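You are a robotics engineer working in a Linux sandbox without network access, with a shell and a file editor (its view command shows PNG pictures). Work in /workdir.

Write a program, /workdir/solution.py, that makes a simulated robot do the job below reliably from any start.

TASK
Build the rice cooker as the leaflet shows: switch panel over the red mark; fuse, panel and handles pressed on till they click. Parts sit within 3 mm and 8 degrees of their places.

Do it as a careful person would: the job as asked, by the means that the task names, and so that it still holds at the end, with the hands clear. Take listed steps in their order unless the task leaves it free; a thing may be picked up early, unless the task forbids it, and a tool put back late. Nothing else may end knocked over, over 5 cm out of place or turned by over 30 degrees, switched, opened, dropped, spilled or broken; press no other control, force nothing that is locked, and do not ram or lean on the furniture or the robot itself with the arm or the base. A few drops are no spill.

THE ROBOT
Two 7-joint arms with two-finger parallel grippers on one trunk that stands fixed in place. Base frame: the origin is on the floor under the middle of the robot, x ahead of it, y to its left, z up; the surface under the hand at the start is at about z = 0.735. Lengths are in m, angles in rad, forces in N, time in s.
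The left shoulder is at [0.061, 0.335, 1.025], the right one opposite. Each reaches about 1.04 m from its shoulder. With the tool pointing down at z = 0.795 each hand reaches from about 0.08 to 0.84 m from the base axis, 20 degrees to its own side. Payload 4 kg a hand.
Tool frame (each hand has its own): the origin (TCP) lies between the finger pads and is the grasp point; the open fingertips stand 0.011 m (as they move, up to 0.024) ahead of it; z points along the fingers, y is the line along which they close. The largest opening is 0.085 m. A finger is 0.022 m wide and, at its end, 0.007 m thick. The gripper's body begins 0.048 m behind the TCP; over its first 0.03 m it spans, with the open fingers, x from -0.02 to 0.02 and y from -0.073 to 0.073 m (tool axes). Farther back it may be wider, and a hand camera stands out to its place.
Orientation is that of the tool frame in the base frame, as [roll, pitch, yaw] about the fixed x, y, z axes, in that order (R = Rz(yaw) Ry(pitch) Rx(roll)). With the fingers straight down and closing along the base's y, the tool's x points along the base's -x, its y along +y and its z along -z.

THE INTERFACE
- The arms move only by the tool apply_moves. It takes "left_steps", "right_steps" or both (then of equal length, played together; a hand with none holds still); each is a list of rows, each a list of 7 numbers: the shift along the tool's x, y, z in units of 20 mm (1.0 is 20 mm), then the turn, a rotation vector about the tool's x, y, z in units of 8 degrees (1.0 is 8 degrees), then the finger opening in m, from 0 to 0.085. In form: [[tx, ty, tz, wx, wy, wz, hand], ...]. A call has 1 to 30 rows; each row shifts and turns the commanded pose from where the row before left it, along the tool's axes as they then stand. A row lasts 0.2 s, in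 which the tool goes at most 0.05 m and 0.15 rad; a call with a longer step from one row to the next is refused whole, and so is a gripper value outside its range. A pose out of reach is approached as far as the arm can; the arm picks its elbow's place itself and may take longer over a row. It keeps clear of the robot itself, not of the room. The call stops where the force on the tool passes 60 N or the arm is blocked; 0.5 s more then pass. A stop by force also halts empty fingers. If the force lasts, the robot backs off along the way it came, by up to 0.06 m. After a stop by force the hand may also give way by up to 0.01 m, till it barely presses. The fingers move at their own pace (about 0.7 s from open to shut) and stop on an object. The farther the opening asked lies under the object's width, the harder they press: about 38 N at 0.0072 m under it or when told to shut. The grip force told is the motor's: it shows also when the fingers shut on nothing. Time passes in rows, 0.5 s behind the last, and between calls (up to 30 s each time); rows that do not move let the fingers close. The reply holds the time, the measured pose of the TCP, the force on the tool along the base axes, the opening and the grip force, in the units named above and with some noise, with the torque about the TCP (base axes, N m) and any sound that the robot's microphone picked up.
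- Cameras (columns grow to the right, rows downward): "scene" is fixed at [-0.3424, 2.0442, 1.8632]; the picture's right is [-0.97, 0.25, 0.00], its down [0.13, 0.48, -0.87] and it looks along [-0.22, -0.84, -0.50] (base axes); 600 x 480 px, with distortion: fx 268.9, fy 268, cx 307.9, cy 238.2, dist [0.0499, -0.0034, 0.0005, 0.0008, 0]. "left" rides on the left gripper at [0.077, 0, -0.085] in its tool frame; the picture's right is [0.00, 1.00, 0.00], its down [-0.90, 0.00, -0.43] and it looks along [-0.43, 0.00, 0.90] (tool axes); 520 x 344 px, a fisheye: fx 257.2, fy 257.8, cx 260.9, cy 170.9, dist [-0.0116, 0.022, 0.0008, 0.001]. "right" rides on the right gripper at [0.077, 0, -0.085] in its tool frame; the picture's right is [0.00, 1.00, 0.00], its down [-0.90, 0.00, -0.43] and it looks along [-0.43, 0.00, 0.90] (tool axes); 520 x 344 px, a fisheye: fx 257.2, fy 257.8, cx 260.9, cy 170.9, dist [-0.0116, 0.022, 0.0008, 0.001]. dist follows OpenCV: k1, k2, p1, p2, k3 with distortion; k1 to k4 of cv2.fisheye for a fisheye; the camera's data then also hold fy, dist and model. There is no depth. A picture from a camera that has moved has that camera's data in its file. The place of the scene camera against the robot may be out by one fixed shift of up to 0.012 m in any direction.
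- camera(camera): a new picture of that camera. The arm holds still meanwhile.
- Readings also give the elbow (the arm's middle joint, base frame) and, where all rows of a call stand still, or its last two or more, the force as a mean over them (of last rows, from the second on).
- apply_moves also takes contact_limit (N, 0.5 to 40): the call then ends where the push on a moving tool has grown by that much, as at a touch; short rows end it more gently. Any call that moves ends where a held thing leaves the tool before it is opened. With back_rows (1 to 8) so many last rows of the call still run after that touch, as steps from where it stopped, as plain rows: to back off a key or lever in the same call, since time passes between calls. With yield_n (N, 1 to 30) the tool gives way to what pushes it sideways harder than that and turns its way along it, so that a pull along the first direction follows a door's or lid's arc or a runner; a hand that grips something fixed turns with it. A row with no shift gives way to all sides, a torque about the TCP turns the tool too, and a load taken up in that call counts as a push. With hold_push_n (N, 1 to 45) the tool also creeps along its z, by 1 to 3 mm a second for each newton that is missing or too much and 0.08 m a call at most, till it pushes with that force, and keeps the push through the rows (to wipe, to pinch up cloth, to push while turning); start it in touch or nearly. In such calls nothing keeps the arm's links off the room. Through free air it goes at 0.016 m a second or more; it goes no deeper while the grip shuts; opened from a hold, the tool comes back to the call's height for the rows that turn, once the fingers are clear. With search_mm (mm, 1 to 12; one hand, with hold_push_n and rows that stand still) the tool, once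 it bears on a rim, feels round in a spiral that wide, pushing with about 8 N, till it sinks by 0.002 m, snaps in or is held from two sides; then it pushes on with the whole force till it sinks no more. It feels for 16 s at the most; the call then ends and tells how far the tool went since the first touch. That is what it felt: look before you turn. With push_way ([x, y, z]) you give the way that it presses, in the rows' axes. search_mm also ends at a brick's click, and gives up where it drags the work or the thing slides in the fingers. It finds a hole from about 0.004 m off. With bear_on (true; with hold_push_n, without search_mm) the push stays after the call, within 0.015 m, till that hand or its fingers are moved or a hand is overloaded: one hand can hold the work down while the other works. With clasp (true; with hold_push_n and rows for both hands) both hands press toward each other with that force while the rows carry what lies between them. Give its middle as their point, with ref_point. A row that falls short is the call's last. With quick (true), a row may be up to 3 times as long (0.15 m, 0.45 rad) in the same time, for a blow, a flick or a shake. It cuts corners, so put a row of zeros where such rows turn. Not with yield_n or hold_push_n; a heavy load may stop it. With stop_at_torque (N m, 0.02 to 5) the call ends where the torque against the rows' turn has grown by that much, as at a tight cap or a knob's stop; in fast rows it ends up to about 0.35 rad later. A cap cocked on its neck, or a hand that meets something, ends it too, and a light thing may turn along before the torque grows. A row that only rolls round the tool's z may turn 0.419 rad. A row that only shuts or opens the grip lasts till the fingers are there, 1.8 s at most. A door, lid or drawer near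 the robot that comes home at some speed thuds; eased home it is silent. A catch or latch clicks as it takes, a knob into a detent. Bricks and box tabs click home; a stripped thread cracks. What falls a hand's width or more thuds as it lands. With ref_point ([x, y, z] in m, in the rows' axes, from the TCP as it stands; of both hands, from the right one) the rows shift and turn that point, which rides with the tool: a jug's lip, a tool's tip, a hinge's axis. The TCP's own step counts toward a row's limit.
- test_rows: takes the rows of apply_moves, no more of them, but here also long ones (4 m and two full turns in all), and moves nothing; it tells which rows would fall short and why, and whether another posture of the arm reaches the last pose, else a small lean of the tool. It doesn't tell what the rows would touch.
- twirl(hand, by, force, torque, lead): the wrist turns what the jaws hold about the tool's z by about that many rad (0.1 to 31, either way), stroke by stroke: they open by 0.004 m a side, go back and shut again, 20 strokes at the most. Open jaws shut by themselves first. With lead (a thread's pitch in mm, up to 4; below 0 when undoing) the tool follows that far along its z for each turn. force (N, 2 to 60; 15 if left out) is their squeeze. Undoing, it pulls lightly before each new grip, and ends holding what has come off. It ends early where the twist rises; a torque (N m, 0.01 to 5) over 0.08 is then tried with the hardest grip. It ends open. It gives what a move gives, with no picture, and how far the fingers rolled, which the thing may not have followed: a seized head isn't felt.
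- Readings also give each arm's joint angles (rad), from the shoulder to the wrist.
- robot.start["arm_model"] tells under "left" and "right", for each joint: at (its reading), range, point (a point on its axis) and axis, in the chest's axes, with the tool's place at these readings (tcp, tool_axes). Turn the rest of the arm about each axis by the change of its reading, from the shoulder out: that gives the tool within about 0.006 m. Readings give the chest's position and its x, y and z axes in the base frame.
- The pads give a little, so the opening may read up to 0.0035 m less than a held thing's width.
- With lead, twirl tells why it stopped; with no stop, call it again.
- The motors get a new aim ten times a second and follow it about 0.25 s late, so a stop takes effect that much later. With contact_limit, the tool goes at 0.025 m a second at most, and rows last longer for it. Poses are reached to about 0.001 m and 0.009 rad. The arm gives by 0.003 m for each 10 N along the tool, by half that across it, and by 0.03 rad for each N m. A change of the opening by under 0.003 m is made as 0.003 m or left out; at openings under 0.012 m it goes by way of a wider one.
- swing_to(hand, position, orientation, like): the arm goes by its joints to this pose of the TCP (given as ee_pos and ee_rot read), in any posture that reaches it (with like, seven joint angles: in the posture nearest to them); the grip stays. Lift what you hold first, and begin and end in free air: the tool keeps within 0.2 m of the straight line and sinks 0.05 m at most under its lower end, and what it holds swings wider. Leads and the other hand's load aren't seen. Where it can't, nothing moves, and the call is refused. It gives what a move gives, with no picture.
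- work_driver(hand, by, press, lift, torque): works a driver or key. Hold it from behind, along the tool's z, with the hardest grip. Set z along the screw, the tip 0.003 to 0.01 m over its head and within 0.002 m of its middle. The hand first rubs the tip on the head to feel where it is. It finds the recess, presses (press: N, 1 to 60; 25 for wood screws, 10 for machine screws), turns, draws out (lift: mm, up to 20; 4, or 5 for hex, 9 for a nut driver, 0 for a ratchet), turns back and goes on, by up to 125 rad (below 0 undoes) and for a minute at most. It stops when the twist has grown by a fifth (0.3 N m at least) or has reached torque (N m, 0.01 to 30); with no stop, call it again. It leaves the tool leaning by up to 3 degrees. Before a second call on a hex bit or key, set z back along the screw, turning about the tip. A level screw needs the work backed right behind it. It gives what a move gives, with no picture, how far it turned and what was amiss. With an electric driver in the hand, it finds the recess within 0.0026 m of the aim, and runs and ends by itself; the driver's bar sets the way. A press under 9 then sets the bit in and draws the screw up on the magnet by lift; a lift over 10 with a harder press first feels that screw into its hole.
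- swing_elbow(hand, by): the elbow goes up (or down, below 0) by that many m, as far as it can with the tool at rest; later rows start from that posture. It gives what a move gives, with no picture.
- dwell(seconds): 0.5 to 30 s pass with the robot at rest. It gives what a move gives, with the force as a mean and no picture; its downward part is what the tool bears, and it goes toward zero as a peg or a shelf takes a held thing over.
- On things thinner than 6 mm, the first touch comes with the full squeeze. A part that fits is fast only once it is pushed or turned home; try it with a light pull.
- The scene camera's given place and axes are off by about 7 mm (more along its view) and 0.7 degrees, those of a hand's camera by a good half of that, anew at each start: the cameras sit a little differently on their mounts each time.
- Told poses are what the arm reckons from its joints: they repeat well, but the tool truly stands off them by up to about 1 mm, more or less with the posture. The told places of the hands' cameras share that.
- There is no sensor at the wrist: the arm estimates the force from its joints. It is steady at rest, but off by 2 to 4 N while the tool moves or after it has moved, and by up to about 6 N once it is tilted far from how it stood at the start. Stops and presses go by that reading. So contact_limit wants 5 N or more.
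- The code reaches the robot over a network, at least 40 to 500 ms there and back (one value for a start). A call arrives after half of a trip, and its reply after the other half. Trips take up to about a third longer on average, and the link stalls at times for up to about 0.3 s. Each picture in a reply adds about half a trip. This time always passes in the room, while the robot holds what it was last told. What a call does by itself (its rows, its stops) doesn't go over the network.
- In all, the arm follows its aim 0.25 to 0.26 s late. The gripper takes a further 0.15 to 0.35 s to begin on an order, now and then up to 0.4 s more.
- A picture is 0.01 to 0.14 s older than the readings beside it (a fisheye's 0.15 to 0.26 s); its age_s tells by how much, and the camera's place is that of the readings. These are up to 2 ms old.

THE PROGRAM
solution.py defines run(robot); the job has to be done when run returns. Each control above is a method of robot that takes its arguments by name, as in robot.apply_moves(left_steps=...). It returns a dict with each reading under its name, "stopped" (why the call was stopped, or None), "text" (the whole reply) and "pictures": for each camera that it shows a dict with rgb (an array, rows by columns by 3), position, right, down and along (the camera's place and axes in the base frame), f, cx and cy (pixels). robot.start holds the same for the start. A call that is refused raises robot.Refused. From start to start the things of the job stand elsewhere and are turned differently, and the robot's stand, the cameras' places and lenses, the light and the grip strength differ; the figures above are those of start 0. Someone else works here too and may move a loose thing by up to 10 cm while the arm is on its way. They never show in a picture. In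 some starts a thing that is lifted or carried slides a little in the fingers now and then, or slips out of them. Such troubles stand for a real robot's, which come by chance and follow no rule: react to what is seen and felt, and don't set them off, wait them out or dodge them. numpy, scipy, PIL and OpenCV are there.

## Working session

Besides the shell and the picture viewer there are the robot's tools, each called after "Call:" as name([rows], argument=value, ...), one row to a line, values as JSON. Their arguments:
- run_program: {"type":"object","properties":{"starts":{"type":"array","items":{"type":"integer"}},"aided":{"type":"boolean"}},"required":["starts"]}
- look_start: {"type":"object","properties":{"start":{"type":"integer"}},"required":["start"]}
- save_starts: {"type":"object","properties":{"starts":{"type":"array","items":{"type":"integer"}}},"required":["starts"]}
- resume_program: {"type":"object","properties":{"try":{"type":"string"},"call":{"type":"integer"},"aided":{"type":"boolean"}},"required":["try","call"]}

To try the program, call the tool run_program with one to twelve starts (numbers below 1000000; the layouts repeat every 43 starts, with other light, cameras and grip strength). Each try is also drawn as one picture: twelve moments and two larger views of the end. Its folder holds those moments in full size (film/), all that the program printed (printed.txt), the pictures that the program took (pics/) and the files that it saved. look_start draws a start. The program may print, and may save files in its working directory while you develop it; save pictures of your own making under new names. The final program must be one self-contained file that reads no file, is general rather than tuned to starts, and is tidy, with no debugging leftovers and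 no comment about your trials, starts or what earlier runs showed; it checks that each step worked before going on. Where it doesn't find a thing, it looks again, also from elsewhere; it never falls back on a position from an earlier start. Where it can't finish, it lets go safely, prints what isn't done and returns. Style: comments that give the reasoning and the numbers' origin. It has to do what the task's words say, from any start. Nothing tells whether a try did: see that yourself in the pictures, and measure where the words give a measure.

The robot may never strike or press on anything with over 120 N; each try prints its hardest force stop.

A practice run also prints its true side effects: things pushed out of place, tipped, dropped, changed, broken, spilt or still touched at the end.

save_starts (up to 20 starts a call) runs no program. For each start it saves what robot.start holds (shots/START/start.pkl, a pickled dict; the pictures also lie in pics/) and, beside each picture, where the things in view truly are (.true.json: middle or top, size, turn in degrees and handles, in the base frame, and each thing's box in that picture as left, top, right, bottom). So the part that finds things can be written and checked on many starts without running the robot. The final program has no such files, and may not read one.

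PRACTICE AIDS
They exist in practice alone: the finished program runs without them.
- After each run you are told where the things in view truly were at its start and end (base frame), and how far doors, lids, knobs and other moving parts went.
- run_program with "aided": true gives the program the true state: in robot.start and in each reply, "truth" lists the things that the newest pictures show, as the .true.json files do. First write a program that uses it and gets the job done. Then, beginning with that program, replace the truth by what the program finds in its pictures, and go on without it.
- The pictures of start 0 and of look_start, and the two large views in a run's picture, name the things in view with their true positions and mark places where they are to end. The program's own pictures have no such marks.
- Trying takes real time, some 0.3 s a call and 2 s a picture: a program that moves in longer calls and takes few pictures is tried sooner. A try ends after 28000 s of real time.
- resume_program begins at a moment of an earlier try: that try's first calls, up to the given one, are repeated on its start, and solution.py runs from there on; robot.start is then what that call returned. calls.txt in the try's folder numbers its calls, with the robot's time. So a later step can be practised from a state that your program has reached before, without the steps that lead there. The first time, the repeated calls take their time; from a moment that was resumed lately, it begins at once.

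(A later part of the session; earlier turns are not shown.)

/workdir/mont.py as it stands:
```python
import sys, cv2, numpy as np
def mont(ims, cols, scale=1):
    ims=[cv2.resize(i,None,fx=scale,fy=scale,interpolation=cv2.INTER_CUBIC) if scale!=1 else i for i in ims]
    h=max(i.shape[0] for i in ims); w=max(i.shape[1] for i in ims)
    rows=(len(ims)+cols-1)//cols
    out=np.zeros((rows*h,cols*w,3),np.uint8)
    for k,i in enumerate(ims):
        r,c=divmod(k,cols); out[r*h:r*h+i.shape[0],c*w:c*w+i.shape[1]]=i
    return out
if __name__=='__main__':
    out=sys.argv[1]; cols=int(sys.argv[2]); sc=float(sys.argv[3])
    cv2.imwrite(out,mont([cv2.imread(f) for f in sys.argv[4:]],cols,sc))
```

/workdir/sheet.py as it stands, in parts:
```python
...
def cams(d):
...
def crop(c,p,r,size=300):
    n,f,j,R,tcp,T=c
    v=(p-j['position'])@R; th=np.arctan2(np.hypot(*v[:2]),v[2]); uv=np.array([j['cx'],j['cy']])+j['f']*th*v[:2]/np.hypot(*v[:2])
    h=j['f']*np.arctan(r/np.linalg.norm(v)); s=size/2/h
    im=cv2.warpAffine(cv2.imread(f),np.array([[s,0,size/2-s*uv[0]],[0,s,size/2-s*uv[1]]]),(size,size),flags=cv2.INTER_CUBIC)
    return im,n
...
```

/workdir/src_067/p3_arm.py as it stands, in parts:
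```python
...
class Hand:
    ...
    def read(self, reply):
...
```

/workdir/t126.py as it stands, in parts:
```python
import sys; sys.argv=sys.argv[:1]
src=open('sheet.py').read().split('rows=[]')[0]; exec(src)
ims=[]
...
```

View /workdir/v/s1.png

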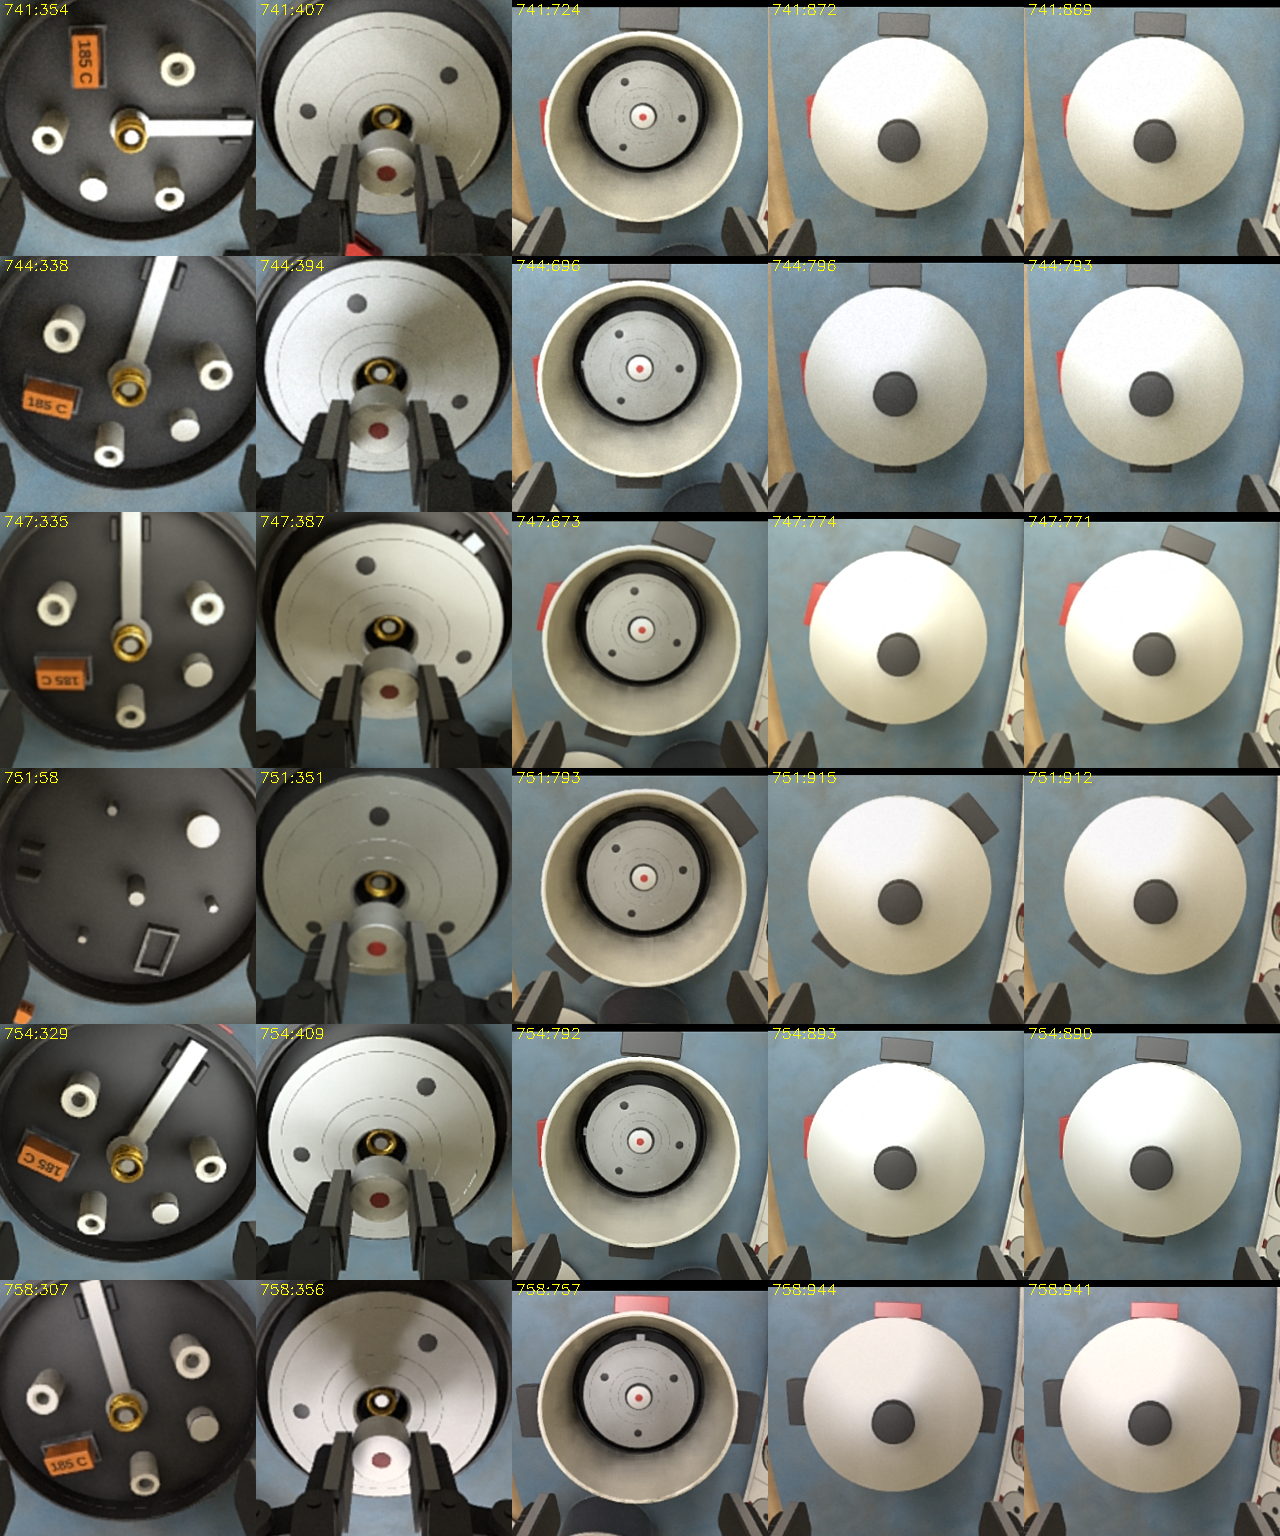

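View /workdir/v/s2.png

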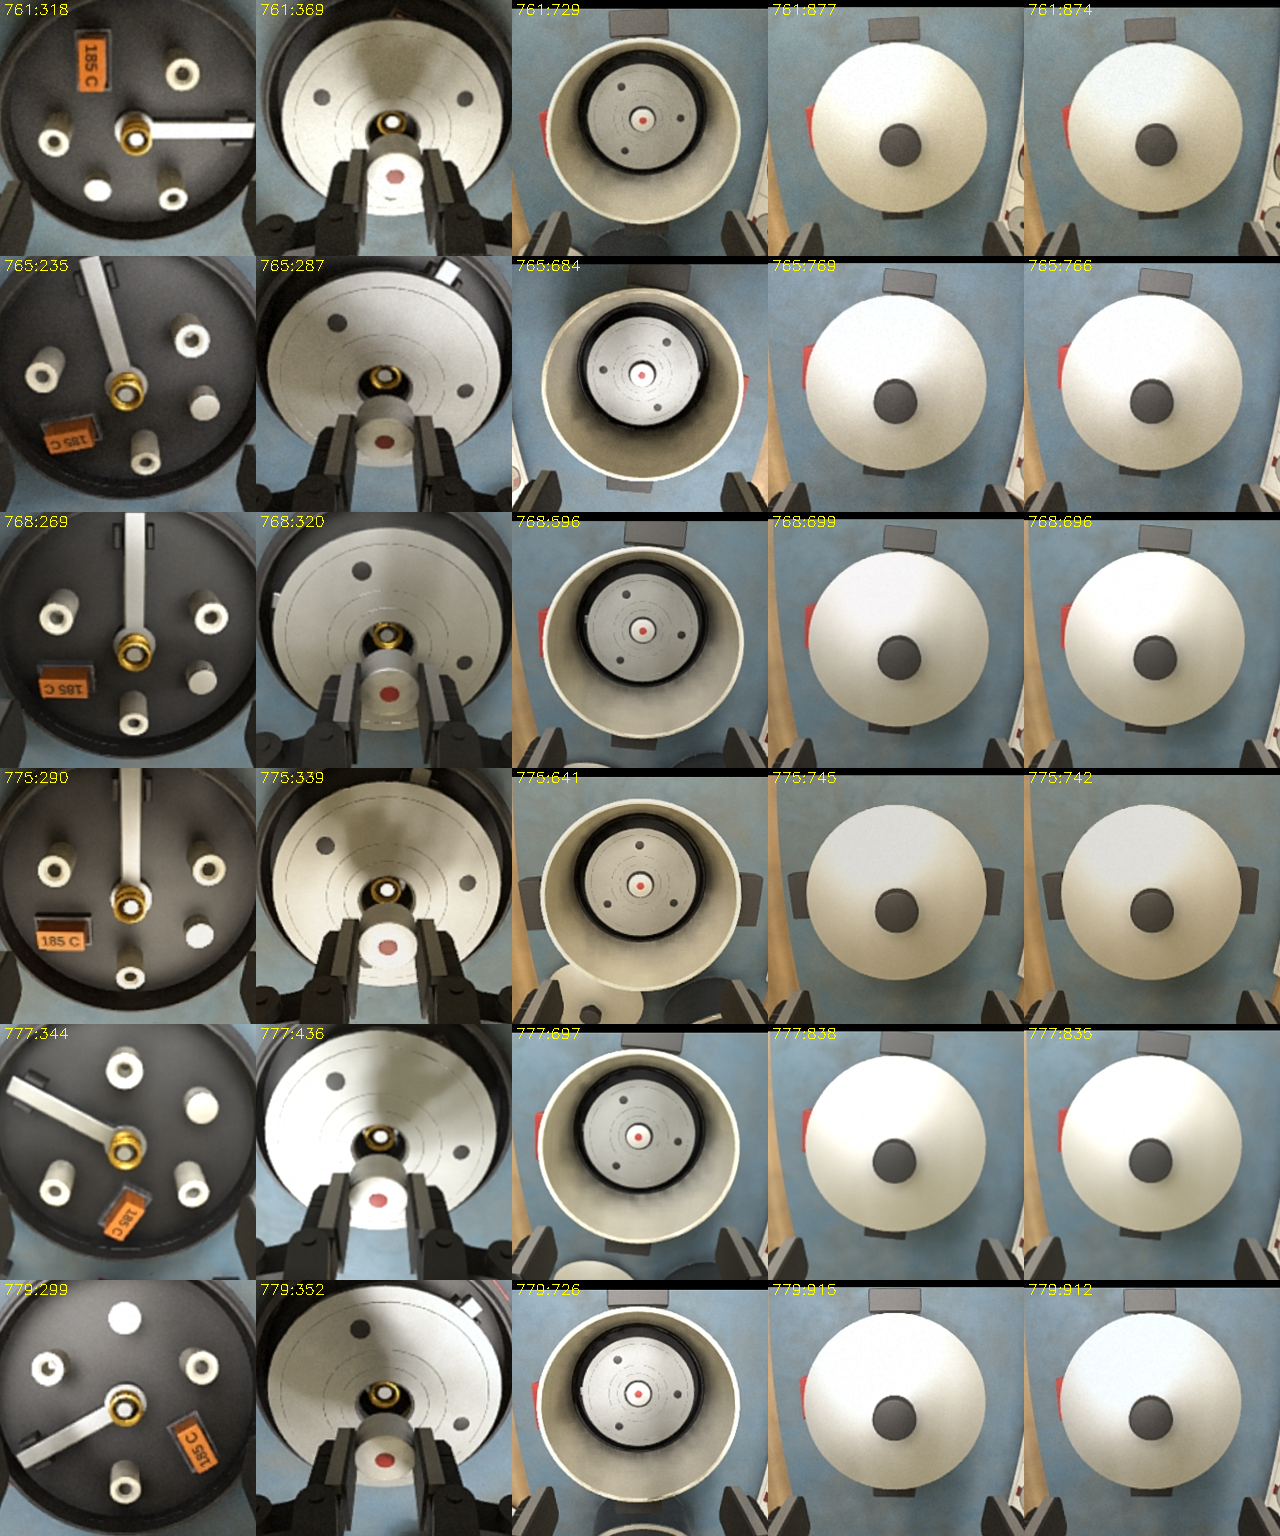

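```bash
cd /workdir; cat > t131.py <<'E'
import sys; sys.argv=['x']
src=open('sheet.py').read().split('rows=[]')[0]; exec(src)
C=cams('/workdir/runs/074_start751'); axis=np.array([.643,-.086])
on=[c for c in C if np.linalg.norm(c[4][:2]-axis)<.016 and c[4][2]<.86 and 200<c[0]<345]
ims=[]
for c in on[-4:]:
    im,n=crop(c,np.r_[axis,.75],.07,320); cv2.putText(im,str(n),(3,14),0,.5,(0,255,255),1); ims.append(im)
cv2.imwrite('v/a.png',mont(ims,4))
E
python t131.py
```

```text
(no output)
```

View /workdir/v/a.png

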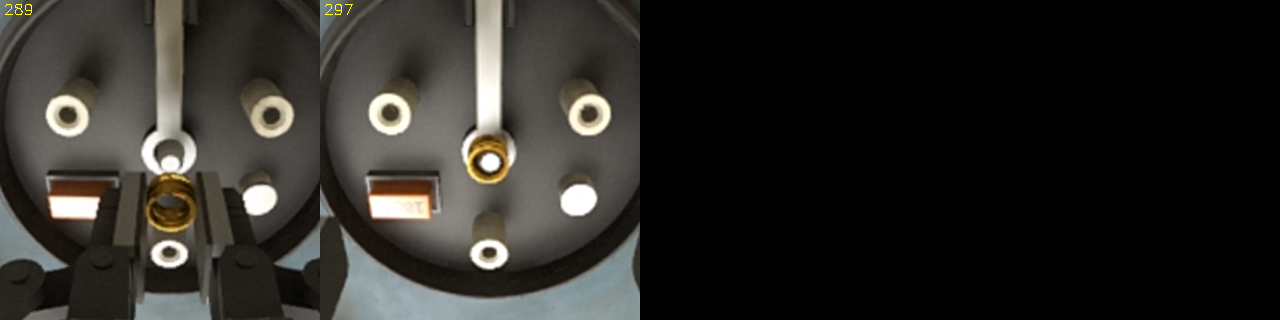

